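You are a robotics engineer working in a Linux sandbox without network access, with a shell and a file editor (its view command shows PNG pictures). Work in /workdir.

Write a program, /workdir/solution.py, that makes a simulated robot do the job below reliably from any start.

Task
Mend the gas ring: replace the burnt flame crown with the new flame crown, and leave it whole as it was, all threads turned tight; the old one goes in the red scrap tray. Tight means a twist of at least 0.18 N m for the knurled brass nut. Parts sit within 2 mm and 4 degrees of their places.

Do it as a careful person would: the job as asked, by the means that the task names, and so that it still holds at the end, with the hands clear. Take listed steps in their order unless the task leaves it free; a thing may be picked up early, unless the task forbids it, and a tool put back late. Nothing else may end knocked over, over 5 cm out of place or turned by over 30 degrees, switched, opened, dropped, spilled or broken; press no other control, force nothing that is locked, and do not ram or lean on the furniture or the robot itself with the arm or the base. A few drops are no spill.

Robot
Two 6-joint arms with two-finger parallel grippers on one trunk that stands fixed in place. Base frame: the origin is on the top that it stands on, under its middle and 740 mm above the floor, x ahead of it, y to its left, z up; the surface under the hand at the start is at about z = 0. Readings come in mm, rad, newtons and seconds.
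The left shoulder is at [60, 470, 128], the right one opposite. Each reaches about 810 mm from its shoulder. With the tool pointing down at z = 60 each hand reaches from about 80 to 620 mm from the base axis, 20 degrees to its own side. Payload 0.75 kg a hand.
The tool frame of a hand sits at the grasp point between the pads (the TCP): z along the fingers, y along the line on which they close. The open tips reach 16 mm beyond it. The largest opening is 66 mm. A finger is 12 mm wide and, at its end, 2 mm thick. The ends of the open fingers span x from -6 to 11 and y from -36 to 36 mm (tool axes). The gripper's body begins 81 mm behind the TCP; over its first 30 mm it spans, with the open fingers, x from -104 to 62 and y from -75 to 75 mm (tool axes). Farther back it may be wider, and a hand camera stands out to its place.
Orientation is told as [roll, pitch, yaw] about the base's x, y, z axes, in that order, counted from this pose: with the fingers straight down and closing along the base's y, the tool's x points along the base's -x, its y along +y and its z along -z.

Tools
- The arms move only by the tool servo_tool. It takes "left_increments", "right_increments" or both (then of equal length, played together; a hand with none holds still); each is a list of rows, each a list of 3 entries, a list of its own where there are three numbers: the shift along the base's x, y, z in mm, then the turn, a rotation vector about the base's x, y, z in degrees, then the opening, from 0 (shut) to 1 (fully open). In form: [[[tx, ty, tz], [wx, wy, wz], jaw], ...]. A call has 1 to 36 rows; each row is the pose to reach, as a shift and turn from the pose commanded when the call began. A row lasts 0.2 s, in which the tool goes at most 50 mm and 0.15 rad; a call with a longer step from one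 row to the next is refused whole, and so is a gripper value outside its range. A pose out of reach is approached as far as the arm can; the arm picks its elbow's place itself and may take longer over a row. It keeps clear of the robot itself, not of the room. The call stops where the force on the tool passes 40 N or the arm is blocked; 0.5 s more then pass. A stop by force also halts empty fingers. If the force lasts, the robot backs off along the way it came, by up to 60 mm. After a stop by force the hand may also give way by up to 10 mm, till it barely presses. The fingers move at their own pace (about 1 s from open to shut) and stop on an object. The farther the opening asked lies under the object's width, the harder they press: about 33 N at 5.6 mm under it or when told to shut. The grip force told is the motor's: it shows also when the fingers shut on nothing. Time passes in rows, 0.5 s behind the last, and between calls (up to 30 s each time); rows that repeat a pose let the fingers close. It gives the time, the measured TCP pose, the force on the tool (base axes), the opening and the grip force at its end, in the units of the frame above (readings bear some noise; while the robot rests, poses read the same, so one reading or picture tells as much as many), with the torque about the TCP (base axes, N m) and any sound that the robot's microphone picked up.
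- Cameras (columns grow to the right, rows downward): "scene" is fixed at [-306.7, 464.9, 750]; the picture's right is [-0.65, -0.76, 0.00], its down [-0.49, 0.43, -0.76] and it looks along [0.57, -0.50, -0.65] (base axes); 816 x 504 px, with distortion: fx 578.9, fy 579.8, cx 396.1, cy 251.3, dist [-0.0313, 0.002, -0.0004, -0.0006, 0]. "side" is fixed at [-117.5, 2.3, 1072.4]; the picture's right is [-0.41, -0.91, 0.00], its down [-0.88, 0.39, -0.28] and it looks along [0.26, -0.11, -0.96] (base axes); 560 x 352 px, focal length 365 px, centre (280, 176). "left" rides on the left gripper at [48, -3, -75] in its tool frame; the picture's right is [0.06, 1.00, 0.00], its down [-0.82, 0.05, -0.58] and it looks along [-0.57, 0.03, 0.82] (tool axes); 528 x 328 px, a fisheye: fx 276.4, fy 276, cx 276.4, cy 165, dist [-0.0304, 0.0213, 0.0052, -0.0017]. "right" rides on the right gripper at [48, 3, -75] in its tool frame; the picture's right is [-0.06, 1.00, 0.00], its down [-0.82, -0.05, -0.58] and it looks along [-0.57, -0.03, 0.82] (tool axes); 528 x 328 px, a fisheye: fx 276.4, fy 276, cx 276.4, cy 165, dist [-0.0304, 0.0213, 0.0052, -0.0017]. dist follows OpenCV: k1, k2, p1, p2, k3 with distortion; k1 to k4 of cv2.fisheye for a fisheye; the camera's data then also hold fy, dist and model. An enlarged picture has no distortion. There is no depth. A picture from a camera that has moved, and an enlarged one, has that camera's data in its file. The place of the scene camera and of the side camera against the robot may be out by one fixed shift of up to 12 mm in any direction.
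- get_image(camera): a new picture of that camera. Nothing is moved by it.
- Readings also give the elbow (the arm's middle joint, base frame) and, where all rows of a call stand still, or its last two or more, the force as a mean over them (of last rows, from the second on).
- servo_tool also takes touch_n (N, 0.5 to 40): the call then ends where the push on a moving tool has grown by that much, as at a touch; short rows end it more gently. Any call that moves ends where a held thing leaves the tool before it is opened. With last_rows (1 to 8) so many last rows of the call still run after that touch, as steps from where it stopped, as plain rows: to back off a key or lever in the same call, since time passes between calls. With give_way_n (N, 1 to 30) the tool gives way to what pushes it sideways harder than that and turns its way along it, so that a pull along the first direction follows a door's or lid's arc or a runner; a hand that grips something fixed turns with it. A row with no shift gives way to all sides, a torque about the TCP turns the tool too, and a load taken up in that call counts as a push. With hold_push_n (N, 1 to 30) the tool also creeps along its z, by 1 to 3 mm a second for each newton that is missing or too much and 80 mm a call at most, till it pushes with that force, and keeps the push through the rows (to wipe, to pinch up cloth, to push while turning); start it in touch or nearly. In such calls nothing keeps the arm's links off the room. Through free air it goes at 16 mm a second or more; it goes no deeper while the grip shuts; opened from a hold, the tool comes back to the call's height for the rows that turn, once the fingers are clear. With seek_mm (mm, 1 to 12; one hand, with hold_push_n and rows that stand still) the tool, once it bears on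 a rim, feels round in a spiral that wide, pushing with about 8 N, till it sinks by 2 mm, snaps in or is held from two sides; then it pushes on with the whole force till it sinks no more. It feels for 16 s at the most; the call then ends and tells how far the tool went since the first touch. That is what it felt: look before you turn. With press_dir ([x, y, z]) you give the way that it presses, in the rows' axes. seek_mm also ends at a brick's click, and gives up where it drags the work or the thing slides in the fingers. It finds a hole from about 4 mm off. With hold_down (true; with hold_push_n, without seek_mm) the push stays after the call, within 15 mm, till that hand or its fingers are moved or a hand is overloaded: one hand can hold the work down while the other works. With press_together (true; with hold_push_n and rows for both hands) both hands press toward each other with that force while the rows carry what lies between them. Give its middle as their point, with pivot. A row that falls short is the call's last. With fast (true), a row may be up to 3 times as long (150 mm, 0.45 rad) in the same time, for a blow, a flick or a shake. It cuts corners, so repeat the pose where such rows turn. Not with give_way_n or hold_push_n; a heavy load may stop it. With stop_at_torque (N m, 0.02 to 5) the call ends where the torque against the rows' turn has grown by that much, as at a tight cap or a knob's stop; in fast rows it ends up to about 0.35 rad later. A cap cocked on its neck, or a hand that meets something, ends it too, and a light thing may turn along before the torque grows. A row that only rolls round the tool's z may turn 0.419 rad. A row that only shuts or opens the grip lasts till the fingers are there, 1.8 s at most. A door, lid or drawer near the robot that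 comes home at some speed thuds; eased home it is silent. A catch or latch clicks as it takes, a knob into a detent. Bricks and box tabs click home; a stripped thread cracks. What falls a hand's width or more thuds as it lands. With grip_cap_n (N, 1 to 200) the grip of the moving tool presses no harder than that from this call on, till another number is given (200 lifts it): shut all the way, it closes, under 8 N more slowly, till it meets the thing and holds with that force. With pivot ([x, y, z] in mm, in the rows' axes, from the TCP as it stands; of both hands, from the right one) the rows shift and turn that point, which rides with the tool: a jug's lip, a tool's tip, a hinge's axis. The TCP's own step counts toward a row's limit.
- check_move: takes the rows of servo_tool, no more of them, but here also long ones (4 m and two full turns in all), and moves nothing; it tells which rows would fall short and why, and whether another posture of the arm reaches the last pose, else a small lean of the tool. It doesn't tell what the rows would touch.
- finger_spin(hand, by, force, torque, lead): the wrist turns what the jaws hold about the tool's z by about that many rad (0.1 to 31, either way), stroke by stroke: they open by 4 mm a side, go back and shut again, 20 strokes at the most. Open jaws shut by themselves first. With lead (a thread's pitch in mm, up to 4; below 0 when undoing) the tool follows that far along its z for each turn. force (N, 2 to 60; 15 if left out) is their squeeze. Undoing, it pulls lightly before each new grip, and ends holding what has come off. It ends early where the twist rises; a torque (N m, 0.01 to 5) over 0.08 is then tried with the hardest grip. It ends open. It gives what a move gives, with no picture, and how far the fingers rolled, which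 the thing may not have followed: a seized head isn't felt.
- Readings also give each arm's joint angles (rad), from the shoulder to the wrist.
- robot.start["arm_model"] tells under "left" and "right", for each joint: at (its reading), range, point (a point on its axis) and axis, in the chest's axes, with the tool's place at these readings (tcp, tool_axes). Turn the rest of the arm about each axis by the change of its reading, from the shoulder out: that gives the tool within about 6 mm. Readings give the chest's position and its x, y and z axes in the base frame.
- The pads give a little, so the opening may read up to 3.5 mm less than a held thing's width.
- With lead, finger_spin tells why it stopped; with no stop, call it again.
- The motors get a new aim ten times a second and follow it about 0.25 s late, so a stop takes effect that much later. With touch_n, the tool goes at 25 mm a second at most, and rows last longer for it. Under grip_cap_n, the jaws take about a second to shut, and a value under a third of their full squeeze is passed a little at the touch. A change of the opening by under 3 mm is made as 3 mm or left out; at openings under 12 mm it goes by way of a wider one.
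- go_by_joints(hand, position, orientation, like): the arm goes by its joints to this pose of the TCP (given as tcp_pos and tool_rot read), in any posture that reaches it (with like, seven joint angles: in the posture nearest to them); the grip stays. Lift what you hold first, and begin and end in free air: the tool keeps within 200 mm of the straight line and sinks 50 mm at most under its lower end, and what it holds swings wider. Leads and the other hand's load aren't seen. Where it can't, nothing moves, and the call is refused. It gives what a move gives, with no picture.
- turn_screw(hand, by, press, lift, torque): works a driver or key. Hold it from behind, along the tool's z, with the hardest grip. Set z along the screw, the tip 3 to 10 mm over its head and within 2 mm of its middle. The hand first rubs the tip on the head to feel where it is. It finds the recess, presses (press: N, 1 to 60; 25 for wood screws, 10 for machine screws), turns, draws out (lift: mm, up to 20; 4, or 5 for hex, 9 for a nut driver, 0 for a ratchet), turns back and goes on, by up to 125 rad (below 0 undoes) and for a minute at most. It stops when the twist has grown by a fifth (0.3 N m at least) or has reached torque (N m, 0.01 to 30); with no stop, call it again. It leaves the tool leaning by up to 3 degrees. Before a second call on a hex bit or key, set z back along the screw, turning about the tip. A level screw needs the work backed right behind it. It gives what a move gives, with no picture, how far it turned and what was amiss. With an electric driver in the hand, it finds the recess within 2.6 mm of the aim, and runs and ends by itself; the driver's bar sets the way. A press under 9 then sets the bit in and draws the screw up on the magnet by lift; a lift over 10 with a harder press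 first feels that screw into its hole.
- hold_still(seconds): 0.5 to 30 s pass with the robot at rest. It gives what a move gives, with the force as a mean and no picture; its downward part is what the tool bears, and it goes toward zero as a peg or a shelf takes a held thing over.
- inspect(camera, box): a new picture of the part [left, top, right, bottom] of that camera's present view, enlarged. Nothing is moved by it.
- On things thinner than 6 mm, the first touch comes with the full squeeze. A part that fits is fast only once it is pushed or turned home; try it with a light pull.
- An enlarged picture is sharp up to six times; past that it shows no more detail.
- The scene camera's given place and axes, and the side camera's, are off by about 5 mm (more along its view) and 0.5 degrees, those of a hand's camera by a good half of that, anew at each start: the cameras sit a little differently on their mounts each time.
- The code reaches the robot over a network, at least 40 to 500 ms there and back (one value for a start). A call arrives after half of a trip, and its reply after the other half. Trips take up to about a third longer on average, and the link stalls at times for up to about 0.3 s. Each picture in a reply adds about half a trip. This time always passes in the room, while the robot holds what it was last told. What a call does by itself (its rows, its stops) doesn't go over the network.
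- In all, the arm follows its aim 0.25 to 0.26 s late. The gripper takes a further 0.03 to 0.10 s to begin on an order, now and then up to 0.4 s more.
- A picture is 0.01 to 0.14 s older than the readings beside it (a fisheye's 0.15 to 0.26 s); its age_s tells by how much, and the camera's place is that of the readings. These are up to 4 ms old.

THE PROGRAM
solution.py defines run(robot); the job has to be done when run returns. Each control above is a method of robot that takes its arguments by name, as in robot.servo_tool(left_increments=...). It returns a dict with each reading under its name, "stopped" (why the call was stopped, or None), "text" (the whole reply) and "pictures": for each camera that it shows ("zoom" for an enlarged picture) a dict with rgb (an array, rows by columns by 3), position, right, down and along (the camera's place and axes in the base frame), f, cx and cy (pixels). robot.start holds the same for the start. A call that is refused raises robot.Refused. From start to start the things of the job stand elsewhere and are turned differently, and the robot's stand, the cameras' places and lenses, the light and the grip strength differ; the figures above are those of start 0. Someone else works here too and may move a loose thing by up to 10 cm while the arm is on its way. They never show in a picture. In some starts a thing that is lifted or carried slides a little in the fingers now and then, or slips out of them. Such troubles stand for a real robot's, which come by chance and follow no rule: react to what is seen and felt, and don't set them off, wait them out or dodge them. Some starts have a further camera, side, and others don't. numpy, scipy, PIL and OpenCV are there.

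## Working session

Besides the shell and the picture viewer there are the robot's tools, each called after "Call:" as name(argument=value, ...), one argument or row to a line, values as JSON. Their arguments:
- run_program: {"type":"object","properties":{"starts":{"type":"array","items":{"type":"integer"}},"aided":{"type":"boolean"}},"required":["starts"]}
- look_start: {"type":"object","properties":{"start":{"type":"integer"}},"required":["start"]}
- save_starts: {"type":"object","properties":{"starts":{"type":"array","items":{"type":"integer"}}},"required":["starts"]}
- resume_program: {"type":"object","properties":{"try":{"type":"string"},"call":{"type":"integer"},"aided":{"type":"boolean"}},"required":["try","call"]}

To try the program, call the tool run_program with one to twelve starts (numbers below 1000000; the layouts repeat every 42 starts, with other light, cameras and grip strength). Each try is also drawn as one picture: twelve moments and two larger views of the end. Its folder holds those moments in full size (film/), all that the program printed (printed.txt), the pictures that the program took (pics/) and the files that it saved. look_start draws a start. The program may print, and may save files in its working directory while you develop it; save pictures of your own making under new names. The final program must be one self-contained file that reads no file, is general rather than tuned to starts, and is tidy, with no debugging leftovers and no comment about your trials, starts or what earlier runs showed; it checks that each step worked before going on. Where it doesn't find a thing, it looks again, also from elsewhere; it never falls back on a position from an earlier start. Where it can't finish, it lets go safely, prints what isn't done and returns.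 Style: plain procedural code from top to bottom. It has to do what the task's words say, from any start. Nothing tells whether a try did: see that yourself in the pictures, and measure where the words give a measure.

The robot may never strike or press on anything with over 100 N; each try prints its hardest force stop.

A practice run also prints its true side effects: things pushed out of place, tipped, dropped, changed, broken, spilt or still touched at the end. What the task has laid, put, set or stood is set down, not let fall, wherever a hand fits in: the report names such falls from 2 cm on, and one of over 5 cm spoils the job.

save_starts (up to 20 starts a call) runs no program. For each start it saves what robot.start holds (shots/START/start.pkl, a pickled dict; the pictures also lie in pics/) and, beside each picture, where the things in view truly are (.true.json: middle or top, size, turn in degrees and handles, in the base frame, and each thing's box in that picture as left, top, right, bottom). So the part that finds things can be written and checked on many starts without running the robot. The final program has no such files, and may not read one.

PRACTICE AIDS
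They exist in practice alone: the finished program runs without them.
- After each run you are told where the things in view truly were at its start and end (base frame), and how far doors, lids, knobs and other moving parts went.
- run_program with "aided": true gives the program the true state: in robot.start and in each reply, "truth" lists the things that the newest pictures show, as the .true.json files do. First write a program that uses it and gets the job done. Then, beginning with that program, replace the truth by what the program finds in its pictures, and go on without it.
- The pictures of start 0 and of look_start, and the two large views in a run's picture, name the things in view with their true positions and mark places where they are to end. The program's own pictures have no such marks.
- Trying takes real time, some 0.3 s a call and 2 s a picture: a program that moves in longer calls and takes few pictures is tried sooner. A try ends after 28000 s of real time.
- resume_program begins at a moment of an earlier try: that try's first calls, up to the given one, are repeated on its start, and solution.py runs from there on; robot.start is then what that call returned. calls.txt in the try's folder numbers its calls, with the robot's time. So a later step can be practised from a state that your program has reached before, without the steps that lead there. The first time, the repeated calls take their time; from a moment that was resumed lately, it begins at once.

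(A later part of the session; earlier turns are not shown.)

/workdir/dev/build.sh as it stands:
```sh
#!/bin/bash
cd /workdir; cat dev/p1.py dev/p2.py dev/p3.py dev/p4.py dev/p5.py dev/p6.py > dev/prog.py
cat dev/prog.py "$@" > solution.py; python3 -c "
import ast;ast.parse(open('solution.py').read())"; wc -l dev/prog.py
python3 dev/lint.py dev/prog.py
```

```bash
cd /workdir && cat dev/p4.py && cat dev/debug.py && cat dev/supeval.py
```

```text
# ---------------------------------------------------------------- moving the arms

HANDS = ('left', 'right')
DOWN = np.diag([-1.0, 1, -1, 1])
UP = np.array([0.0, 0, 1])
TIP = 16
HAND_LENGTH = 200
CARRY_HEIGHT = 135
FULL_OPENING = 66
LANE = 335
ROLLS = np.arange(-150, 151, 15)


def require(condition, trouble):
    if not condition:
        raise RuntimeError(trouble)


def require_found(job, name, condition, trouble='is not where it was'):
    """As require(), and the thing counts as lost so that it is searched for."""
    if not condition:
        lose(job, name)
    require(condition, f'the {name} {trouble}')


def polar(job, hand, frame):
    """Distance (mm) and bearing (degrees) of a pose from the arm's upright axis."""
    x, y = frame[:2, 3] - job['shoulder'][hand][:2]
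    return np.hypot(x, y), np.degrees(np.arctan2(y, x))


def tool_pose(job, hand):
    """The tool's reading, corrected by what the hand's camera has shown of its height and tilt."""
    frame = pose(job['reading'][hand + '_tcp_pos'])
    frame[:3, :3] = Rotation.from_euler('xyz', job['reading'][hand + '_tool_rot']).as_matrix()
    swing = pose(turn=(0, 0, polar(job, hand, frame)[1]))
    return moved(frame @ DOWN, carry(swing, job['trim'][hand]).ravel())


def where(job, name):
    """The pose of a hand or a thing in the robot's frame. A thing's pose is kept relative to what it is on."""
    if name in HANDS:
        return tool_pose(job, name)
    return np.eye(4) if name == 'table' else where(job, job['on'][name]) @ job['pose'][name]


def note(job, name, body, frame):
    job['on'][name], job['pose'][name] = body, inv(where(job, body)) @ frame
    job['lost'].discard(name)


def lose(job, name):
    """Keep no more of a thing than the place on the table round which to look for it."""
    note(job, name, 'table', upright(where(job, name)))
    job['lost'].add(name)
    job['just lost'] = name


def load(job, body):
    """What is on a thing or in a hand."""
    return [name for name in job['on'] if job['on'][name] == body]


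def known(job, name):
    return name not in SHAPE or name not in job['lost'] and known(job, job['on'][name])


def servo(job, hand, steps, **stops):
    """Play a list of gap() steps, each counted from the present command, and let the arm come to rest."""
    rows = [[[float(x) for x in step[:3]], [float(x) for x in step[3:]], job['jaw'][hand]] for step in steps]
    job['reading'] = job['robot'].servo_tool(**{hand + '_increments': rows + rows[-1:] * 2}, **stops)
    job['roll axis'][hand] = carry(pose(turn=rows[-1][1]), job['roll axis'][hand])
    for name in load(job, hand):
        require_found(job, name, grips(job, hand, name), 'slipped out of the fingers')
    require(stops or not job['reading']['stopped'], job['reading']['stopped'])


def grips(job, hand, name):
    return -4 < job['reading'][hand + '_width'] - WIDTH[name] < 3


def push(job, hand):
    """The upward force on the tool (N), with the joints' friction in it."""
    return job['reading'].get(hand + '_mean force', job['reading'][hand + '_wrist_force'])[2]


def set_jaw(job, hand, width):
    job['jaw'][hand] = min(width / FULL_OPENING, 1.0)
    servo(job, hand, np.zeros((1, 6)))


def glide(job, hand, target):
    """One straight move to the target, without winding the wrist up."""
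    start = tool_pose(job, hand)
    bearings = [polar(job, hand, frame)[1] for frame in (start, target)]
    ends = [gap(DOWN, moved(frame, (0, 0, 0, 0, 0, -bearing))) for frame, bearing in zip((start, target), bearings)]
    shift, turn = np.linalg.norm((ends[1] - ends[0]).reshape(2, 3), axis=1)
    shares = [0]
    while shares[-1] < 1:
        distance = polar(job, hand, pose((ends[0] + shares[-1] * (ends[1] - ends[0]))[:3]))[0]
        shares.append(shares[-1] + 1 / max(shift / 25, (turn + np.degrees(shift / distance)) / 7.5, 1))
    path = [ends[0] + share / shares[-1] * (ends[1] - ends[0]) for share in shares]
    path = [pose(p[:3], (0, 0, polar(job, hand, pose(p[:3]))[1])) @ pose(turn=p[3:]) @ DOWN for p in path]
    for k in range(0, len(path) - 1, 30):
        servo(job, hand, [gap(path[k], frame) for frame in path[k + 1:k + 31]])


def swing(job, hand, shift):
    """A small shift made by wrist and shoulder alone, which stick far less than waist and elbow."""
    tool = tool_pose(job, hand)
    arm = (tool[:3, 3] - job['shoulder'][hand]) * [1, 1, 0]
    lift = np.dot(shift, tool[:3, 2]) / tool[2, 2] * UP
    turn = np.cross(tool[:3, 2], shift - lift) / HAND_LENGTH + np.cross(arm, lift) / (arm @ arm)
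    return np.r_[shift, np.degrees(turn)]


def settle(job, hand, target, within):
    """Take up the joints' give and friction till the tool reads within so many mm of the target."""
    for tries in range(24):
        if push(job, hand) > 6 and abs(gap(tool_pose(job, hand), target)[2]) < 3.5:
            target = moved(target, 0.8 * UP)  # it has touched down already
        error = gap(tool_pose(job, hand), target)
        allowed = within * max(tries / 7, 1)
        high = abs(error[2]) > allowed + 0.7
        require(abs(push(job, hand)) < 14, 'the hand met something')
        if np.abs(error[:3]).max() > allowed + 2.5 or np.linalg.norm(error[3:]) > 0.8 + allowed / 2:
            glide(job, hand, target)
        elif high or np.hypot(*error[:2]) > allowed:
            servo(job, hand, [swing(job, hand, np.r_[error[:2], high * (error[2] + 0.5 * np.sign(error[2]))])])
        else:
            return
    require(False, 'the hand did not get to its place')


def travel(job, hand, target):
    """Rise, cross above the things on the table and in front of those at its back, and come down to the target."""
    start = tool_pose(job, hand)
    if start[2, 3] < CARRY_HEIGHT - 10:
        settle(job, hand, at_height(start, CARRY_HEIGHT), 5)
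    start, above = (at_height(frame, max(frame[2, 3], CARRY_HEIGHT)) for frame in (start, target))
    for frame in (start, above):
        if frame[0, 3] > LANE and abs(above[1, 3] - start[1, 3]) > 100:
            glide(job, hand, moved(frame, (LANE - frame[0, 3], 0, 0)))
    glide(job, hand, above)
    settle(job, hand, target, 5)


def aimed(job, hand, point, roll=0, lean=0):
    """The tool with its fingertips at a point, rolled from the arm's own bearing and leaning away from its camera."""
    yaw = polar(job, hand, pose(point))[1] + roll
    return pose(point, (0, 0, yaw)) @ pose(turn=(0, -lean, 0)) @ DOWN @ pose((0, 0, -TIP))


def strain(job, hand, tool):
    """By how many mm the wrist would be out of reach, or so close in that the elbow stands out to the side."""
    x, y, z = carry(at_height(tool, CARRY_HEIGHT), (0, 0, -HAND_LENGTH)) - job['shoulder'][hand]
    return max(np.linalg.norm((x, y, z)) - 580, 165 - np.hypot(x, abs(y) - 65), 0)


def roll_of(job, hand, tool):
    return (yaw_of(tool @ DOWN) - polar(job, hand, tool)[1] + 180) % 360 - 180


def effort(job, hand, tool):
    """How awkward a pose is for the arm; of two like poses, the one nearer to the present roll is easier."""
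    roll, present = roll_of(job, hand, tool), roll_of(job, hand, tool_pose(job, hand))
    return abs(roll) + 0.3 * abs(roll - present) + 10 * strain(job, hand, tool)


def easiest(job, hand, tools):
    return min(tools, key=lambda tool: effort(job, hand, tool))


def park(job, hand):
    x, y, _ = job['shoulder'][hand]
    travel(job, hand, aimed(job, hand, (x + 200, y - 110 * np.sign(y), 250)))


def use(job, hand):
    """Get the other arm out of this one's way."""
    if job['busy'] not in (None, hand):
        park(job, job['busy'])
    job['busy'] = hand

# ======== debug wrapper
import pickle, traceback, copy, time
np.set_printoptions(precision=2, suppress=True, linewidth=200)
_NAMES = {'pan support': 'support', 'new flame crown': 'new crown', 'burnt flame crown': 'old crown', 'enamel burner cap': 'cap',
          'knurled brass nut': 'nut', 'red scrap tray': 'tray', 'cast iron gas ring': 'ring', 'leaflet': 'leaflet'}
_D = {'log': [], 'n': 0, 'job': None, 'truth': {}, 'depth': 0, 'out': open('trace.txt', 'w'), 'views': 0}
def _say(*a): print('%4d' % _D['n'], ' ' * _D['depth'], *a, file=_D['out'], flush=True)
def _state(job): return copy.deepcopy({k: v for k, v in job.items() if k not in ('robot', 'reading', 'bare')})
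def _note(r):
    for t in r.get('truth') or []:
        if t['name'] in _NAMES and 'centre' in t:
            v = (t['centre'][:2], t['foot_top_z'], t['yaw'], t['tilt'])
            if _D['truth'].get(_NAMES[t['name']]) != v: _say('   TRUE', _NAMES[t['name']], v)
            _D['truth'][_NAMES[t['name']]] = v
class _Spy:
    def __init__(s, robot): s._r = robot; s.start = robot.start; s.Refused = robot.Refused
    def __getattr__(s, k):
        def f(**a):
            r = getattr(s._r, k)(**a); _D['n'] += 1; _note(r)
            _D['log'].append(('call', _D['n'], k, a, {x: y for x, y in r.items() if x not in ('pictures', 'truth')}))
            if r.get('stopped'): _say('STOPPED', k, r['stopped'])
            for l in r['text'].split('\n'):
                if 'sound' in l.lower() or 'heard' in l.lower(): _say('SOUND', l[:200])
            if k == 'finger_spin': _say('SPIN', a, [l for l in r['text'].split('\n') if not l.startswith(('left_', 'right_', 'chest'))])
            for p in (r.get('pictures') or {}).values():
                q = dict(p); q['rgb'] = cv2.imencode('.jpg', p['rgb'], [cv2.IMWRITE_JPEG_QUALITY, 97, cv2.IMWRITE_JPEG_SAMPLING_FACTOR, 0x111111])[1]; _D['pic'] = q
            return r
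        return f
def _short(x):
    if isinstance(x, np.ndarray): return str(np.round(x[:3, 3] if x.shape == (4, 4) else x, 1)) if x.size <= 16 else '..'
    if isinstance(x, (list, tuple)): return '[' + ','.join(_short(y) for y in x[:14]) + ']'
    return '' if isinstance(x, dict) else ('%.2f' % x if isinstance(x, float) else str(x))
def _trace(name):
    if name not in globals(): return
    inner = globals()[name]
    def outer(*a, **k):
        _say(name, *[_short(x) for x in a]); _D['depth'] += 1
        _D['log'].append(('enter', _D['n'], name, [_short(x) for x in a], _state(_D['job'])))
        try: r = inner(*a, **k)
        except Exception as x:
            if name == 'bring': _say('TROUBLE', x)
            raise
        finally: _D['depth'] -= 1
        if r is not None and name != 'observe': _say('=', name, _short(r))
        return r
    globals()[name] = outer
_take_view = take_view
def take_view(job, camera, box=None):
    v = _take_view(job, camera, box); v['id'] = _D['n']
    _D['log'].append(('view', _D['n'], camera, _D['pic'], v['frame'].copy(), _state(job), dict(_D['truth']),
                      {h: (tool_pose(job, h), job['reading'][h + '_width']) for h in ('left', 'right')}))
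    return v
def _which(shape):
    for k, s in SHAPE.items():
        if s is shape: return k
    return 'fingers' if shape['paint'][0] == FINGER else '+' + _D['whole']
_assembly = assembly
def assembly(job, name): _D['whole'] = name; return _assembly(job, name)
_fit = fit
def fit(views, shape, guess, others, *a, **k):
    r = _fit(views, shape, guess, others, *a, **k); w = _which(shape); up = pose((0, 0, 70 if 'base' in w else 0))
    _say('  fit', w, 'q %.2f n %d' % r[1:3], 'at', (r[0] @ up)[:3, 3], 'yaw %.1f' % yaw_of(r[0]), 'moved', gap(guess @ up, r[0] @ up))
    _D['log'].append(('fit', _D['n'], w, [v.get('id') for v in views], guess, r, [(_which(s), f, s['quads'][..., 1].max() * 2 - 84) for s, f in others], _state(_D['job'])))
    return r
_trim_arm = trim_arm
def trim_arm(job, hand, *a):
    r = _trim_arm(job, hand, *a); _say('  trim', job['trim'][hand].ravel()[2:5]); return r
_see_part = see_part
def see_part(job, views, name):
    _see_part(job, views, name); P = job['pose'][name]; _say('  part', name, P[:3, 3], 'tilt %.1f yaw %.1f' % (tilt_of(P), yaw_of(P)), seated(job, name), _D['truth'].get(name))
_settle = settle
def settle(job, hand, target, within, *a, **k):
    n = _D['n']; r = _settle(job, hand, target, within, *a, **k)
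    _say('settle', _short(target), within, 'calls', _D['n'] - n, 'left', gap(tool_pose(job, hand), target), 'F', np.array(job['reading'][hand + '_wrist_force']))
    return r
_set_jaw = set_jaw
def set_jaw(job, hand, width, *a, **k):
    t = tool_pose(job, hand); r = _set_jaw(job, hand, width, *a, **k)
    _say('jaw', width, '->', job['reading'][hand + '_width'], job['reading'][hand + '_grasp_force'], 'shift', gap(t, tool_pose(job, hand))); return r
for _n in 'park find_mount observe reach_round sink let_go set_down put_on free_spot unscrew screw_on lift tip_over spot spot_near choose_roll clear_hands bring back_off tighten wrench twist_steps'.split(): _trace(_n)
_mend = mend
def mend(job):
    _D['job'] = job; _note(job['reading'])
    if SEED_TRUTH:
        for k, n in (('base', 'support'), ('new crown', 'new crown'), ('tray', 'tray')):
            if n in _D['truth']: note(job, k, 'table', pose(_D['truth'][n][0] + [0], (0, 0, _D['truth'][n][2])))
    return (globals().get('script') or _mend)(job)
_run = run
def run(robot):
    _D['log'].append(('start', 0, {x: y for x, y in robot.start.items() if x != 'pictures'}))
    try: _run(_Spy(robot))
    except Exception: print(traceback.format_exc().strip().split('\n')[-1]); _say(traceback.format_exc())
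    finally: pickle.dump(_D['log'], open('log.pkl', 'wb')); print('calls', _D['n'], 'cpu %.0f' % time.process_time())
SEED_TRUTH = False
# replay the look after the support has been let go
import sys,copy; sys.path.insert(0,'/workdir/dev')
from lg import *
rec=[]; _fit=prog.fit
def fit2(views,shape,*a,**k):
    r=_fit(views,shape,*a,**k); w=[n for n,s in SHAPE.items() if s is shape]; rec.append('%s%.2f'%((w[0][0] if w else '+'),r[1])); return r
prog.fit=fit2
for run in sys.argv[1:]:
    g=Log(run); E=[e for e in g.L if e[0]=='enter']
    for k,e in enumerate(E):
        if e[2]=='let_go' and e[3][3]=='base' and e[3][2]=='support':
            ob=[x for x in E[k:] if x[2]=='observe'][0]; n=ob[1]+1
            job=copy.deepcopy(g.job(n)); vs=[g.view(n),g.view(n+1)]; prog.take_view=lambda *a: vs.pop(0); rec.clear()
            held=job['pose']['support'][:2,3].copy()
            prog.observe(job,ob[3][1],'support'); R=job['pose']['base'][:2,:2]; tr=g.V[n+1][6]; s=''
            if tr:
                r=tr['ring']; stud=np.array(r[0])-40.3*np.array([np.cos(np.radians(r[2])),np.sin(np.radians(r[2]))]); s='T %4.1f %4.1f'%tuple(np.array(tr['support'][0])-stud)+' vs nut %s'%(np.array(tr['support'][0])-tr['nut'][0])
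            P=job['pose']['support']
            print(run[5:],'held %4.1f %4.1f seen %4.1f %4.1f |%.1f| yaw %4.1f'%(*(R@held),*(R@P[:2,3]),np.hypot(*P[:2,3]),yaw_of(P)),s,arrived(job,'support','base'),' '.join(rec[:1]+rec[-3:]))
```

```bash
cd /workdir && export OPENBLAS_NUM_THREADS=1 && time python3 dev/supeval.py runs/036_* runs/037_* runs/038_* 2>&1 | cut -c1-170; sed -n 1,60p dev/lg.py
```

```text
036_start56 held -0.1 -0.3 seen -0.4  0.2 |0.4| yaw  0.1 T  0.4 -0.6 vs nut [0. 0.] True +0.89 b0.91 s0.90 s0.74
036_start59 held -0.0 -0.2 seen  0.1  0.4 |0.4| yaw  0.1 T -0.1  0.1 vs nut [0. 0.] True +0.89 b0.93 s0.85 s0.71
036_start61 held -0.0  0.5 seen  0.2  0.2 |0.3| yaw  1.3 T -0.9  0.4 vs nut [-1.  1.] True +0.77 b0.94 s0.90 s0.78
036_start61 held  0.4  0.1 seen  0.7  0.1 |0.7| yaw  0.3 T  0.1  0.4 vs nut [0. 0.] True +0.76 b0.90 s0.87 s0.71
036_start62 held  0.5 -0.1 seen  0.1 -0.2 |0.3| yaw -0.2 T  0.8 -0.9 vs nut [1. 0.] True +0.86 b0.88 s0.87 s0.74
036_start65 held  0.6 -0.8 seen  0.0  0.2 |0.2| yaw  0.0 T  0.2  0.2 vs nut [0. 0.] True +0.67 b0.91 s0.87 s0.87
036_start66 held  0.9 -0.5 seen  1.4 -0.4 |1.4| yaw  0.8 T  1.2 -0.4 vs nut [ 1. -1.] True +0.86 b0.91 s0.92 s0.79
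036_start67 held  1.4  0.4 seen  1.2  0.0 |1.2| yaw  0.2 T  1.2 -0.2 vs nut [0. 0.] True +0.67 b0.85 s0.86 s0.68
036_start69 held  0.3  1.0 seen  0.4  1.7 |1.7| yaw  0.0 T  0.6  1.3 vs nut [0. 1.] False +0.86 b0.91 s0.85 s0.72
036_start70 held  1.2 -0.3 seen  0.5  0.8 |1.0| yaw -0.0 T  0.8  1.1 vs nut [1. 1.] True +0.61 b0.87 s0.91 s0.67
036_start71 held  0.1  0.1 seen -0.6  0.6 |0.8| yaw -0.4 T -0.1  0.3 vs nut [0. 0.] True +0.89 b0.90 s0.91 s0.65
037_start105 held -0.1  0.4 seen  0.2 -0.1 |0.2| yaw  0.0 T  0.0  1.0 vs nut [0. 1.] True +0.88 b0.94 s0.89 s0.81
037_start109 held  0.0 -0.3 seen  0.5  0.0 |0.5| yaw  0.1 T -0.5 -0.1 vs nut [0. 0.] True +0.86 b0.88 s0.85 s0.71
037_start113 held -0.1  0.1 seen -0.4  0.2 |0.4| yaw  0.2 T -0.1 -0.7 vs nut [0. 0.] True +0.91 b0.91 s0.93 s0.87
037_start84 held  0.5 -0.5 seen  1.3 -0.5 |1.4| yaw  0.4 T  0.7 -0.9 vs nut [ 0. -1.] False +0.90 b0.96 s0.91 s0.75
037_start85 held  0.4  0.3 seen -0.9  0.5 |1.0| yaw -0.7 T -0.6  0.1 vs nut [0. 0.] True +0.86 b0.90 s0.91 s0.67
037_start86 held  0.7 -0.3 seen  1.3 -0.5 |1.4| yaw  0.5 T  0.4  0.1 vs nut [0. 0.] False +0.89 b0.93 s0.91 s0.75
037_start88 held -0.1 -0.9 seen  0.1 -0.3 |0.3| yaw  0.3 T -0.0 -1.1 vs nut [ 0. -1.] True +0.76 b0.93 s0.80 s0.68
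037_start92 held  0.2 -0.4 seen  0.0  0.3 |0.3| yaw  0.3 T -0.0  0.0 vs nut [0. 0.] True +0.90 b0.94 s0.93 s0.74
037_start96 held  0.3 -0.6 seen -0.0  0.4 |0.4| yaw  0.0 T -0.1  0.4 vs nut [0. 1.] True +0.61 b0.91 s0.84 s0.83
037_start99 held  0.9 -0.6 seen -0.1 -0.1 |0.1| yaw  0.3 T -1.3 -0.1 vs nut [-1.  0.] True +0.66 b0.95 s0.84 s0.77
038_start100 held -0.1  2.1 seen -0.5  1.0 |1.1| yaw -0.2 T -1.5  0.5 vs nut [-1.  1.] True +0.88 b0.87 s0.90 s0.72
038_start103 held -0.2 -0.9 seen -0.4  0.0 |0.4| yaw -0.4 T -0.5 -1.2 vs nut [ 0. -1.] True +0.81 b0.90 s0.97 s0.78
038_start111 held  0.1  0.9 seen -0.0  0.4 |0.4| yaw -0.3 T -0.4  0.3 vs nut [0. 0.] True +0.77 b0.88 s0.88 s0.84
038_start127 held  1.7 -1.4 seen  1.2 -1.1 |1.6| yaw  0.5 T  1.4 -0.9 vs nut [ 2. -1.] False +0.85 b0.89 s0.90 s0.89
038_start127 held -0.9 -0.7 seen -0.7  0.1 |0.7| yaw  0.2 T -1.6 -0.9 vs nut [-2. -1.] True +0.77 b0.91 s0.88 s0.76
038_start90 held  0.3  0.2 seen  0.6  0.3 |0.7| yaw  0.1 T -0.8 -0.2 vs nut [0. 0.] True +0.80 b0.88 s0.91 s0.69
038_start94 held -0.1 -0.9 seen  0.3 -1.2 |1.2| yaw  0.1 T  0.1 -0.8 vs nut [ 0. -1.] True +0.83 b0.91 s0.92 s0.80
038_start96 held  0.3  0.3 seen  0.4  0.4 |0.5| yaw  0.0 T  0.0  0.5 vs nut [0. 0.] True +0.79 b0.88 s0.85 s0.72
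038_start98 held -0.2 -0.2 seen  0.3  0.6 |0.6| yaw -0.1 T  0.1 -0.4 vs nut [0. 0.] True +0.83 b0.88 s0.90 s0.70
import sys,pickle; sys.path.insert(0,'/workdir/dev')
from prog import *
import prog
np.set_printoptions(precision=2,suppress=True,linewidth=200)
class Log:
    def __init__(s,run):
        s.L=pickle.load(open(run+'/log.pkl','rb')); s.V={e[1]:e for e in s.L if e[0]=='view'}; s.F=[e for e in s.L if e[0]=='fit']
    def view(s,n):
        e=s.V[n]; p=dict(e[3]); p['rgb']=cv2.imdecode(p['rgb'],1); v=as_view(p); v['frame']=e[4].copy(); v['raw']=p['rgb']; return v
    def shape(s,w,state,n):
        if w[0]=='+': return assembly(dict(state,reading=s.job(n)['reading']),w[1:])[0]
        if w=='fingers': e=s.V[n]; return finger_shape(e[7][e[2]][1])
        return SHAPE[w]
    def others(s,f): return [(finger_shape(w) if o=='fingers' else SHAPE[o],fr) for o,fr,w in f[6]]
    def job(s,n):
        j=dict(s.V[n][5]); j['reading']=([s.L[0][2]]+[e[4] for e in s.L if e[0]=='call' and e[1]<=n and 'left_tcp_pos' in e[4]])[-1]; return j
    def draw(s,n,scale=1.5,only=None):
        v=s.view(n); im=cv2.resize(np.clip(255*(v['raw']/255.)**0.7,0,255).astype(np.uint8)[...,::-1],None,fx=scale,fy=scale,interpolation=cv2.INTER_CUBIC).copy()
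        best={}
        for f in s.F:
            if n in f[3] and (f[2] not in best or f[5][1]>=best[f[2]][5][1]): best[f[2]]=f
        t=str(n)
        for k,(w,f) in enumerate(best.items()):
            if only and w not in only: continue
            others=s.others(f)
            pts,nrm,paint=outline(v,s.shape(w,f[7],n),f[5][0],others,5)
            for p in project(v,carry(f[5][0],pts)): cv2.circle(im,tuple(int(x) for x in np.rint(((p+.5)*scale-.5)*8)),7,[(0,255,255),(255,0,255),(0,255,0),(0,0,255)][k%4],-1,cv2.LINE_AA,3)
            t+=' %s %.2f'%(w,f[5][1])
        cv2.putText(im,t,(4,16),0,0.5,(255,255,255),1,cv2.LINE_AA)
        return im
def montage(ims,cols,out='/tmp/m.png'):
    h=max(i.shape[0] for i in ims); w=max(i.shape[1] for i in ims); M=np.zeros((h*((len(ims)+cols-1)//cols),w*cols,3),np.uint8)
    for k,i in enumerate(ims): r,c=divmod(k,cols); M[r*h:r*h+i.shape[0],c*w:c*w+i.shape[1]]=i
    cv2.imwrite(out,M)
if __name__=='__main__':
    # lg.py scale cols run:n,n,n run:n ...
    ims=[]
    for a in sys.argv[3:]:
        r,ns=a.split(':'); g=Log('runs/'+r)
        ims+=[g.draw(int(n),float(sys.argv[1])) for n in ns.split(',')]
    montage(ims,int(sys.argv[2]))
real	0m30.649s
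user	0m30.077s
sys	0m0.456s
```

```bash
cd /workdir && dev/build.sh dev/debug.py && rm -rf runs/030_* runs/031_* runs/032_* runs/033_* && df -h /workdir | tail -1
```

```text
1218 dev/prog.py
unused: ['run'] long lines: []
/dev/vda        252G  6.1G   76G   8% /
```

Call:
run_program(
  starts=[129,131,133,135,137,139,144,148,152,146,149,154],
  aided=true,
)

```text
start 129: the program ran to its end; ended at 940 s after 759 calls; force stops 0; side effects: none; picture: runs/039_start129/film.png
truly, at the start (base frame, mm): cast iron gas ring middle [284.0, 66.0, 41.0], turned -62.0 degrees; new flame crown middle [213.0, 369.0, 7.0], turned -106.0 degrees; enamel burner cap middle [265.0, 102.0, 65.0], turned -62.0 degrees; pan support middle [265.0, 102.0, 75.0], turned -62.0 degrees; knurled brass nut middle [265.0, 102.0, 76.0], turned -62.0 degrees; burnt flame crown middle [265.0, 102.0, 53.0], turned -62.0 degrees; scrap top [461.0, -372.0, 4.0], turned -63.0 degrees; short mould end middle [360.0, 582.0, 35.0], turned 0.0 degrees; leaflet middle [574.0, 25.0, 133.0], turned -87.0 degrees; draining block middle [360.0, 610.0, 10.0], turned -90.0 degrees; short mould end middle [360.0, 638.0, 35.0], turned 0.0 degrees
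truly, at the end (base frame, mm): cast iron gas ring middle [283.0, 68.0, 41.0], turned -62.0 degrees; enamel burner cap middle [265.0, 103.0, 64.0], turned -61.0 degrees; pan support middle [264.0, 103.0, 75.0], turned -63.0 degrees; knurled brass nut middle [264.0, 103.0, 75.0], turned -153.0 degrees; burnt flame crown middle [462.0, -371.0, 11.0], turned -123.0 degrees; scrap top [461.0, -372.0, 4.0], turned -63.0 degrees; red scrap tray middle [461.0, -372.0, 13.0], turned -63.0 degrees; short mould end middle [360.0, 582.0, 35.0], turned 0.0 degrees; draining block middle [360.0, 610.0, 10.0], turned -90.0 degrees; short mould end middle [360.0, 638.0, 35.0], turned 0.0 degrees
The gas ring is mended.
calls 759 cpu 43

start 131: the program ran to its end; ended at 2175 s after 1623 calls; force stops 0; side effects: none; picture: runs/039_start131/film.png
truly, at the start (base frame, mm): cast iron gas ring middle [253.0, -60.0, 41.0], turned -103.0 degrees; new flame crown middle [307.0, 263.0, 7.0], turned 130.0 degrees; enamel burner cap middle [262.0, -21.0, 65.0], turned -103.0 degrees; pan support middle [262.0, -21.0, 75.0], turned -103.0 degrees; knurled brass nut middle [262.0, -21.0, 76.0], turned -103.0 degrees; burnt flame crown middle [262.0, -21.0, 53.0], turned -103.0 degrees; scrap top [434.0, -307.0, 4.0], turned -57.0 degrees; leaflet middle [575.0, 110.0, 133.0], turned -92.0 degrees; red scrap tray middle [434.0, -307.0, 13.0], turned -57.0 degrees
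truly, at the end (base frame, mm): cast iron gas ring middle [253.0, -60.0, 41.0], turned -103.0 degrees; new flame crown middle [261.0, -22.0, 53.0], turned 137.0 degrees; enamel burner cap middle [244.0, -75.0, 60.0], turned -100.0 degrees; pan support middle [98.0, -160.0, 19.0], turned -104.0 degrees; knurled brass nut middle [264.0, -279.0, 7.0], turned 113.0 degrees; burnt flame crown middle [433.0, -308.0, 11.0], turned -148.0 degrees; scrap top [434.0, -307.0, 4.0], turned -57.0 degrees; red scrap tray middle [434.0, -307.0, 13.0], turned -57.0 degrees; short mould end middle [360.0, 582.0, 35.0], turned 0.0 degrees; draining block middle [360.0, 610.0, 10.0], turned -90.0 degrees; short mould end middle [360.0, 638.0, 35.0], turned 0.0 degrees; leaflet middle [575.0, 110.0, 133.0], turned -92.0 degrees
Bringing the nut to the table: the nut slipped out of the fingers.
Bringing the nut to the table: the nut slipped out of the fingers.
Bringing the cap to the table: the cap slipped out of the fingers.
Bringing the cap to the base: the cap is not where it was.
Bringing the cap to the base: the cap is nowhere to be seen.
Bringing the cap to the base: the cap is nowhere to be seen.
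Bringing the cap to the base: the cap is nowhere to be seen.
Bringing the cap to the base: the cap is nowhere to be seen.
Bringing the cap to the base: the cap is nowhere to be seen.
Bringing the cap to the base: the cap is nowhere to be seen.
Bringing the cap to the base: the cap is nowhere to be seen.
Not done: bringing the cap to the base.
Not done: bringing the nut to the base.
Not done: bringing the support to the base.
calls 1623 cpu 98

start 133: the program ran to its end; ended at 1341 s after 850 calls; force stops 0; side effects: none; picture: runs/039_start133/film.png
truly, at the start (base frame, mm): cast iron gas ring middle [293.0, 27.0, 41.0], turned -24.0 degrees; new flame crown middle [400.0, 341.0, 7.0], turned 125.0 degrees; enamel burner cap middle [256.0, 44.0, 65.0], turned -24.0 degrees; pan support middle [256.0, 44.0, 75.0], turned -24.0 degrees; knurled brass nut middle [256.0, 44.0, 76.0], turned -24.0 degrees; burnt flame crown middle [256.0, 44.0, 53.0], turned -24.0 degrees; scrap top [431.0, -402.0, 4.0], turned -65.0 degrees; leaflet middle [618.0, -91.0, 133.0], turned -90.0 degrees; red scrap tray middle [431.0, -402.0, 13.0], turned -65.0 degrees
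truly, at the end (base frame, mm): cast iron gas ring middle [293.0, 28.0, 41.0], turned -24.0 degrees; new flame crown middle [256.0, 44.0, 53.0], turned 81.0 degrees; enamel burner cap middle [256.0, 45.0, 64.0], turned -5.0 degrees; pan support middle [256.0, 44.0, 75.0], turned -24.0 degrees; knurled brass nut middle [256.0, 45.0, 75.0], turned -175.0 degrees; burnt flame crown middle [433.0, -404.0, 11.0], turned -79.0 degrees; scrap top [431.0, -405.0, 4.0], turned -65.0 degrees; red scrap tray middle [431.0, -405.0, 13.0], turned -65.0 degrees; short mould end middle [360.0, 582.0, 35.0], turned 0.0 degrees; draining block middle [360.0, 610.0, 10.0], turned -90.0 degrees; short mould end middle [360.0, 638.0, 35.0], turned 0.0 degrees
Bringing the old crown to the tray: the tray is not where it was.
The gas ring is mended.
calls 850 cpu 78

start 135: the program ran to its end; ended at 1443 s after 977 calls; force stops 0; side effects: none; picture: runs/039_start135/film.png
truly, at the start (base frame, mm): cast iron gas ring middle [239.0, -92.0, 41.0], turned -39.0 degrees; new flame crown middle [326.0, 252.0, 7.0], turned 57.0 degrees; enamel burner cap middle [208.0, -67.0, 65.0], turned -39.0 degrees; pan support middle [208.0, -67.0, 75.0], turned -39.0 degrees; knurled brass nut middle [208.0, -67.0, 76.0], turned -39.0 degrees; burnt flame crown middle [208.0, -67.0, 53.0], turned -39.0 degrees; scrap top [287.0, -430.0, 4.0], turned -54.0 degrees; short mould end middle [360.0, 582.0, 35.0], turned 0.0 degrees; short mould end middle [360.0, 638.0, 35.0], turned 0.0 degrees; draining block middle [360.0, 610.0, 10.0], turned -90.0 degrees; red scrap tray middle [287.0, -430.0, 13.0], turned -54.0 degrees; leaflet middle [516.0, -34.0, 133.0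], turned -89.0 degrees
truly, at the end (base frame, mm): cast iron gas ring middle [236.0, -99.0, 41.0], turned -38.0 degrees; new flame crown middle [205.0, -74.0, 53.0], turned 22.0 degrees; enamel burner cap middle [205.0, -74.0, 64.0], turned -39.0 degrees; pan support middle [205.0, -73.0, 75.0], turned -39.0 degrees; knurled brass nut middle [205.0, -74.0, 75.0], turned 99.0 degrees; burnt flame crown middle [287.0, -430.0, 11.0], turned -101.0 degrees; scrap top [287.0, -430.0, 4.0], turned -54.0 degrees; red scrap tray middle [287.0, -430.0, 13.0], turned -54.0 degrees; short mould end middle [360.0, 582.0, 35.0], turned 0.0 degrees; draining block middle [360.0, 610.0, 10.0], turned -90.0 degrees; short mould end middle [360.0, 638.0, 35.0], turned 0.0 degrees; leaflet middle [516.0, -34.0, 133.0], turned -89.0 degrees
Bringing the cap to the base: the cap slipped out of the fingers.
Bringing the nut to the base: the nut is not where it was.
Bringing the support to the base: the support slipped out of the fingers.
The gas ring is mended.
calls 977 cpu 68

start 137: the program ran to its end; ended at 1241 s after 934 calls; force stops 0; side effects: none; picture: runs/039_start137/film.png
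truly, at the start (base frame, mm): cast iron gas ring middle [220.0, -69.0, 41.0], turned -84.0 degrees; new flame crown middle [271.0, 281.0, 7.0], turned -4.0 degrees; enamel burner cap middle [215.0, -29.0, 65.0], turned -84.0 degrees; pan support middle [215.0, -29.0, 75.0], turned -84.0 degrees; knurled brass nut middle [215.0, -29.0, 76.0], turned -84.0 degrees; burnt flame crown middle [215.0, -29.0, 53.0], turned -84.0 degrees; scrap top [407.0, -502.0, 4.0], turned -55.0 degrees; leaflet middle [594.0, -178.0, 133.0], turned -84.0 degrees; red scrap tray middle [407.0, -502.0, 13.0], turned -55.0 degrees
truly, at the end (base frame, mm): cast iron gas ring middle [219.0, -70.0, 41.0], turned -84.0 degrees; new flame crown middle [215.0, -30.0, 53.0], turned -39.0 degrees; enamel burner cap middle [215.0, -30.0, 64.0], turned -82.0 degrees; pan support middle [214.0, -30.0, 75.0], turned -85.0 degrees; knurled brass nut middle [215.0, -30.0, 75.0], turned 120.0 degrees; burnt flame crown middle [408.0, -502.0, 11.0], turned -160.0 degrees; scrap top [407.0, -502.0, 4.0], turned -55.0 degrees; short mould end middle [360.0, 482.0, 35.0], turned 0.0 degrees; short mould end middle [360.0, 538.0, 35.0], turned 0.0 degrees; draining block middle [360.0, 510.0, 10.0], turned -90.0 degrees; red scrap tray middle [407.0, -502.0, 13.0], turned -55.0 degrees; leaflet middle [594.0, -178.0, 133.0], turned -84.0 degrees
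Bringing the support to the base: the support does not lie right.
The gas ring is mended.
calls 934 cpu 61

start 139: the program ran to its end; ended at 1150 s after 858 calls; force stops 0; side effects: none; picture: runs/039_start139/film.png
truly, at the start (base frame, mm): cast iron gas ring middle [268.0, -120.0, 41.0], turned -52.0 degrees; new flame crown middle [359.0, 280.0, 7.0], turned 157.0 degrees; enamel burner cap middle [243.0, -89.0, 65.0], turned -52.0 degrees; pan support middle [243.0, -89.0, 75.0], turned -52.0 degrees; knurled brass nut middle [243.0, -89.0, 76.0], turned -52.0 degrees; burnt flame crown middle [243.0, -89.0, 53.0], turned -52.0 degrees; scrap top [250.0, -422.0, 4.0], turned -108.0 degrees; red scrap tray middle [250.0, -422.0, 13.0], turned -108.0 degrees; leaflet middle [571.0, 31.0, 133.0], turned -83.0 degrees
truly, at the end (base frame, mm): cast iron gas ring middle [268.0, -121.0, 41.0], turned -52.0 degrees; new flame crown middle [244.0, -89.0, 53.0], turned 113.0 degrees; enamel burner cap middle [243.0, -89.0, 64.0], turned -49.0 degrees; pan support middle [243.0, -89.0, 75.0], turned -52.0 degrees; knurled brass nut middle [243.0, -89.0, 75.0], turned -180.0 degrees; burnt flame crown middle [250.0, -424.0, 11.0], turned -92.0 degrees; scrap top [250.0, -422.0, 4.0], turned -108.0 degrees; red scrap tray middle [250.0, -422.0, 13.0], turned -108.0 degrees; short mould end middle [360.0, 582.0, 35.0], turned 0.0 degrees; draining block middle [360.0, 610.0, 10.0], turned -90.0 degrees; short mould end middle [360.0, 638.0, 35.0], turned 0.0 degrees
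Bringing the support to the base: the support does not lie right.
The gas ring is mended.
calls 858 cpu 53

start 144: the program ran to its end; ended at 1033 s after 839 calls; force stops 0; side effects: none; picture: runs/039_start144/film.png
truly, at the start (base frame, mm): cast iron gas ring middle [240.0, -24.0, 41.0], turned -99.0 degrees; new flame crown middle [419.0, 312.0, 7.0], turned -106.0 degrees; enamel burner cap middle [247.0, 15.0, 65.0], turned -99.0 degrees; pan support middle [247.0, 15.0, 75.0], turned -99.0 degrees; knurled brass nut middle [247.0, 15.0, 76.0], turned -99.0 degrees; burnt flame crown middle [247.0, 15.0, 53.0], turned -99.0 degrees; scrap top [309.0, -373.0, 4.0], turned -113.0 degrees; leaflet middle [594.0, -117.0, 133.0], turned -84.0 degrees; red scrap tray middle [309.0, -373.0, 13.0], turned -113.0 degrees
truly, at the end (base frame, mm): cast iron gas ring middle [240.0, -23.0, 41.0], turned -99.0 degrees; new flame crown middle [246.0, 17.0, 53.0], turned -144.0 degrees; enamel burner cap middle [246.0, 16.0, 64.0], turned -161.0 degrees; pan support middle [245.0, 16.0, 75.0], turned -99.0 degrees; knurled brass nut middle [246.0, 16.0, 75.0], turned 130.0 degrees; burnt flame crown middle [308.0, -372.0, 11.0], turned -142.0 degrees; scrap top [309.0, -373.0, 4.0], turned -113.0 degrees; red scrap tray middle [309.0, -373.0, 13.0], turned -113.0 degrees; short mould end middle [360.0, 582.0, 35.0], turned 0.0 degrees; draining block middle [360.0, 610.0, 10.0], turned -90.0 degrees; leaflet middle [594.0, -117.0, 133.0], turned -84.0 degrees
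The gas ring is mended.
calls 839 cpu 68

start 148: the program ran to its end; ended at 1327 s after 1084 calls; force stops 0; side effects: none; picture: runs/039_start148/film.png
truly, at the start (base frame, mm): cast iron gas ring middle [238.0, -15.0, 41.0], turned -61.0 degrees; new flame crown middle [309.0, 202.0, 7.0], turned 67.0 degrees; enamel burner cap middle [219.0, 20.0, 65.0], turned -61.0 degrees; pan support middle [219.0, 20.0, 75.0], turned -61.0 degrees; knurled brass nut middle [219.0, 20.0, 76.0], turned -61.0 degrees; burnt flame crown middle [219.0, 20.0, 53.0], turned -61.0 degrees; scrap top [298.0, -266.0, 4.0], turned -85.0 degrees; leaflet middle [527.0, -40.0, 133.0], turned -83.0 degrees; red scrap tray middle [298.0, -266.0, 13.0], turned -85.0 degrees
truly, at the end (base frame, mm): cast iron gas ring middle [238.0, -15.0, 41.0], turned -61.0 degrees; new flame crown middle [219.0, 19.0, 53.0], turned 43.0 degrees; enamel burner cap middle [218.0, 20.0, 64.0], turned -99.0 degrees; pan support middle [218.0, 19.0, 75.0], turned -61.0 degrees; knurled brass nut middle [219.0, 20.0, 75.0], turned -136.0 degrees; burnt flame crown middle [298.0, -268.0, 11.0], turned -85.0 degrees; scrap top [298.0, -266.0, 4.0], turned -85.0 degrees; red scrap tray middle [298.0, -266.0, 13.0], turned -85.0 degrees; leaflet middle [527.0, -44.0, 133.0], turned -83.0 degrees
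Bringing the nut to the base: the nut slipped out of the fingers.
Bringing the nut to the base: the nut does not lie right.
Bringing the nut to the base: the nut does not lie right.
Bringing the nut to the base: the nut does not lie right.
Bringing the support to the base: the support slipped out of the fingers.
The gas ring is mended.
calls 1084 cpu 70

start 152: the program ran to its end; ended at 826 s after 739 calls; force stops 0; side effects: none; picture: runs/039_start152/film.png
truly, at the start (base frame, mm): cast iron gas ring middle [298.0, 61.0, 41.0], turned -59.0 degrees; new flame crown middle [434.0, 347.0, 7.0], turned 59.0 degrees; enamel burner cap middle [277.0, 95.0, 65.0], turned -59.0 degrees; pan support middle [277.0, 95.0, 75.0], turned -59.0 degrees; knurled brass nut middle [277.0, 95.0, 76.0], turned -59.0 degrees; burnt flame crown middle [277.0, 95.0, 53.0], turned -59.0 degrees; scrap top [265.0, -412.0, 4.0], turned -97.0 degrees; leaflet middle [580.0, 62.0, 133.0], turned -84.0 degrees; red scrap tray middle [265.0, -412.0, 13.0], turned -97.0 degrees
truly, at the end (base frame, mm): cast iron gas ring middle [297.0, 62.0, 41.0], turned -59.0 degrees; new flame crown middle [277.0, 96.0, 53.0], turned 1.0 degrees; enamel burner cap middle [89.0, 93.0, 5.0], turned -93.0 degrees; pan support middle [111.0, 241.0, 19.0], turned -57.0 degrees; knurled brass nut middle [317.0, 272.0, 7.0], turned -148.0 degrees; burnt flame crown middle [265.0, -415.0, 11.0], turned -113.0 degrees; scrap top [265.0, -412.0, 4.0], turned -97.0 degrees; red scrap tray middle [265.0, -412.0, 13.0], turned -97.0 degrees; short mould end middle [360.0, 582.0, 35.0], turned 0.0 degrees; draining block middle [360.0, 610.0, 10.0], turned -90.0 degrees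; short mould end middle [360.0, 638.0, 35.0], turned 0.0 degrees
Bringing the cap to the base: the cap slipped out of the fingers.
Bringing the cap to the base: the cap slipped out of the fingers.
Bringing the cap to the base: the cap slipped out of the fingers.
Bringing the cap to the base: the hand did not get to its place.
Bringing the cap to the base: the hand did not get to its place.
Bringing the cap to the base: the hand did not get to its place.
Bringing the cap to the base: the hand did not get to its place.
Bringing the cap to the base: the hand did not get to its place.
Not done: bringing the cap to the base.
Not done: bringing the nut to the base.
Not done: bringing the support to the base.
calls 739 cpu 36

start 146: the program ran to its end; ended at 1327 s after 917 calls; force stops 0; side effects: none; picture: runs/039_start146/film.png
truly, at the start (base frame, mm): cast iron gas ring middle [245.0, 15.0, 41.0], turned -70.0 degrees; new flame crown middle [212.0, 215.0, 7.0], turned 171.0 degrees; enamel burner cap middle [231.0, 53.0, 65.0], turned -70.0 degrees; pan support middle [231.0, 53.0, 75.0], turned -70.0 degrees; knurled brass nut middle [231.0, 53.0, 76.0], turned -70.0 degrees; burnt flame crown middle [231.0, 53.0, 53.0], turned -70.0 degrees; scrap top [323.0, -348.0, 4.0], turned -107.0 degrees; leaflet middle [575.0, -7.0, 133.0], turned -91.0 degrees; red scrap tray middle [323.0, -348.0, 13.0], turned -107.0 degrees; short mould end middle [360.0, 582.0, 35.0], turned 0.0 degrees
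truly, at the end (base frame, mm): cast iron gas ring middle [244.0, 18.0, 41.0], turned -70.0 degrees; new flame crown middle [229.0, 56.0, 53.0], turned -130.0 degrees; enamel burner cap middle [230.0, 55.0, 64.0], turned -58.0 degrees; pan support middle [229.0, 56.0, 75.0], turned -70.0 degrees; knurled brass nut middle [230.0, 55.0, 75.0], turned 146.0 degrees; burnt flame crown middle [323.0, -346.0, 11.0], turned -121.0 degrees; scrap top [323.0, -348.0, 4.0], turned -107.0 degrees; red scrap tray middle [323.0, -348.0, 13.0], turned -107.0 degrees; short mould end middle [360.0, 582.0, 35.0], turned 0.0 degrees; draining block middle [360.0, 610.0, 10.0], turned -90.0 degrees
Bringing the support to the base: the support does not lie right.
The gas ring is mended.
calls 917 cpu 70

start 149: the program ran to its end; ended at 1242 s after 778 calls; force stops 0; side effects: none; picture: runs/039_start149/film.png
truly, at the start (base frame, mm): cast iron gas ring middle [229.0, 41.0, 41.0], turned -128.0 degrees; new flame crown middle [264.0, 316.0, 7.0], turned 33.0 degrees; enamel burner cap middle [254.0, 73.0, 65.0], turned -128.0 degrees; pan support middle [254.0, 73.0, 75.0], turned -128.0 degrees; knurled brass nut middle [254.0, 73.0, 76.0], turned -128.0 degrees; burnt flame crown middle [254.0, 73.0, 53.0], turned -128.0 degrees; scrap top [243.0, -349.0, 4.0], turned -70.0 degrees; leaflet middle [512.0, -127.0, 133.0], turned -84.0 degrees; red scrap tray middle [243.0, -349.0, 13.0], turned -70.0 degrees; short mould end middle [310.0, 582.0, 35.0], turned 0.0 degrees; draining block middle [310.0, 610.0, 10.0], turned -90.0 degrees; short mould end middle [310.0, 638.0, 35.0], turned 0.0 degrees
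truly, at the end (base frame, mm): cast iron gas ring middle [229.0, 43.0, 41.0], turned -128.0 degrees; new flame crown middle [254.0, 75.0, 53.0], turned 7.0 degrees; enamel burner cap middle [254.0, 74.0, 64.0], turned -95.0 degrees; pan support middle [254.0, 76.0, 75.0], turned -128.0 degrees; knurled brass nut middle [254.0, 74.0, 75.0], turned 115.0 degrees; burnt flame crown middle [244.0, -348.0, 11.0], turned -144.0 degrees; scrap top [244.0, -349.0, 4.0], turned -70.0 degrees; red scrap tray middle [244.0, -349.0, 13.0], turned -70.0 degrees; short mould end middle [310.0, 582.0, 35.0], turned 0.0 degrees; draining block middle [310.0, 610.0, 10.0], turned -90.0 degrees; short mould end middle [310.0, 638.0, 35.0], turned 0.0 degrees; leaflet middle [512.0, -127.0, 133.0], turned -84.0 degrees
The gas ring is mended.
calls 778 cpu 49

start 154: the program ran to its end; ended at 1092 s after 835 calls; force stops 0; side effects: none; picture: runs/039_start154/film.png
truly, at the start (base frame, mm): cast iron gas ring middle [333.0, 14.0, 41.0], turned -71.0 degrees; new flame crown middle [416.0, 393.0, 7.0], turned -75.0 degrees; enamel burner cap middle [320.0, 51.0, 65.0], turned -71.0 degrees; pan support middle [320.0, 51.0, 75.0], turned -71.0 degrees; knurled brass nut middle [320.0, 51.0, 76.0], turned -71.0 degrees; burnt flame crown middle [320.0, 51.0, 53.0], turned -71.0 degrees; scrap top [227.0, -388.0, 4.0], turned -56.0 degrees; leaflet middle [583.0, -135.0, 133.0], turned -91.0 degrees; red scrap tray middle [227.0, -388.0, 13.0], turned -56.0 degrees; short mould end middle [360.0, 532.0, 35.0], turned 0.0 degrees
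truly, at the end (base frame, mm): cast iron gas ring middle [332.0, 14.0, 41.0], turned -71.0 degrees; new flame crown middle [319.0, 52.0, 53.0], turned -116.0 degrees; enamel burner cap middle [319.0, 53.0, 64.0], turned -101.0 degrees; pan support middle [318.0, 52.0, 75.0], turned -71.0 degrees; knurled brass nut middle [319.0, 52.0, 75.0], turned 176.0 degrees; burnt flame crown middle [224.0, -388.0, 11.0], turned -41.0 degrees; scrap top [227.0, -388.0, 4.0], turned -56.0 degrees; red scrap tray middle [227.0, -388.0, 13.0], turned -56.0 degrees; short mould end middle [360.0, 532.0, 35.0], turned 0.0 degrees; short mould end middle [360.0, 588.0, 35.0], turned 0.0 degrees; draining block middle [360.0, 560.0, 10.0], turned -90.0 degrees; leaflet middle [583.0, -135.0, 133.0], turned -91.0 degrees
The gas ring is mended.
calls 835 cpu 64
```

```bash
cd /workdir && grep -n "TROUBLE\|TRUE cap\| bring \|SOUND" runs/039_start131/trace.txt | awk '!/TRUE cap/ || (NR%4==0)' | cut -c1-150 | head -70
```

```text
9:   0  bring  support table
173:  88  bring  nut table
208: 114         TRUE cap ([262.0, -20.0], [60.0, 69.0], -103.0, 0)
339: 235   TROUBLE the nut slipped out of the fingers
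345: 241  bring  nut table
465: 285   TROUBLE the nut slipped out of the fingers
471: 291  bring  nut table
504: 297  bring  cap table
546: 327       TRUE cap ([261.0, -22.0], [60.0, 69.0], -102.0, 0)
550: 331       TRUE cap ([262.0, -20.0], [77.0, 86.0], -103.0, 0)
559: 334   TROUBLE the cap slipped out of the fingers
565: 340  bring  cap table
762: 415  bring  old crown tray
869: 482  bring  new crown base
1001: 568  bring  cap base
1014: 576   TROUBLE the cap is not where it was
1020: 582  bring  cap base
1368: 725   TROUBLE the cap is nowhere to be seen
1374: 731  bring  cap base
1700: 872   TROUBLE the cap is nowhere to be seen
1706: 878  bring  cap base
2046:1020   TROUBLE the cap is nowhere to be seen
2052:1026  bring  cap base
2386:1170   TROUBLE the cap is nowhere to be seen
2392:1176  bring  cap base
2723:1315   TROUBLE the cap is nowhere to be seen
2729:1321  bring  cap base
3069:1463   TROUBLE the cap is nowhere to be seen
3075:1469  bring  cap base
3404:1615   TROUBLE the cap is nowhere to be seen
```

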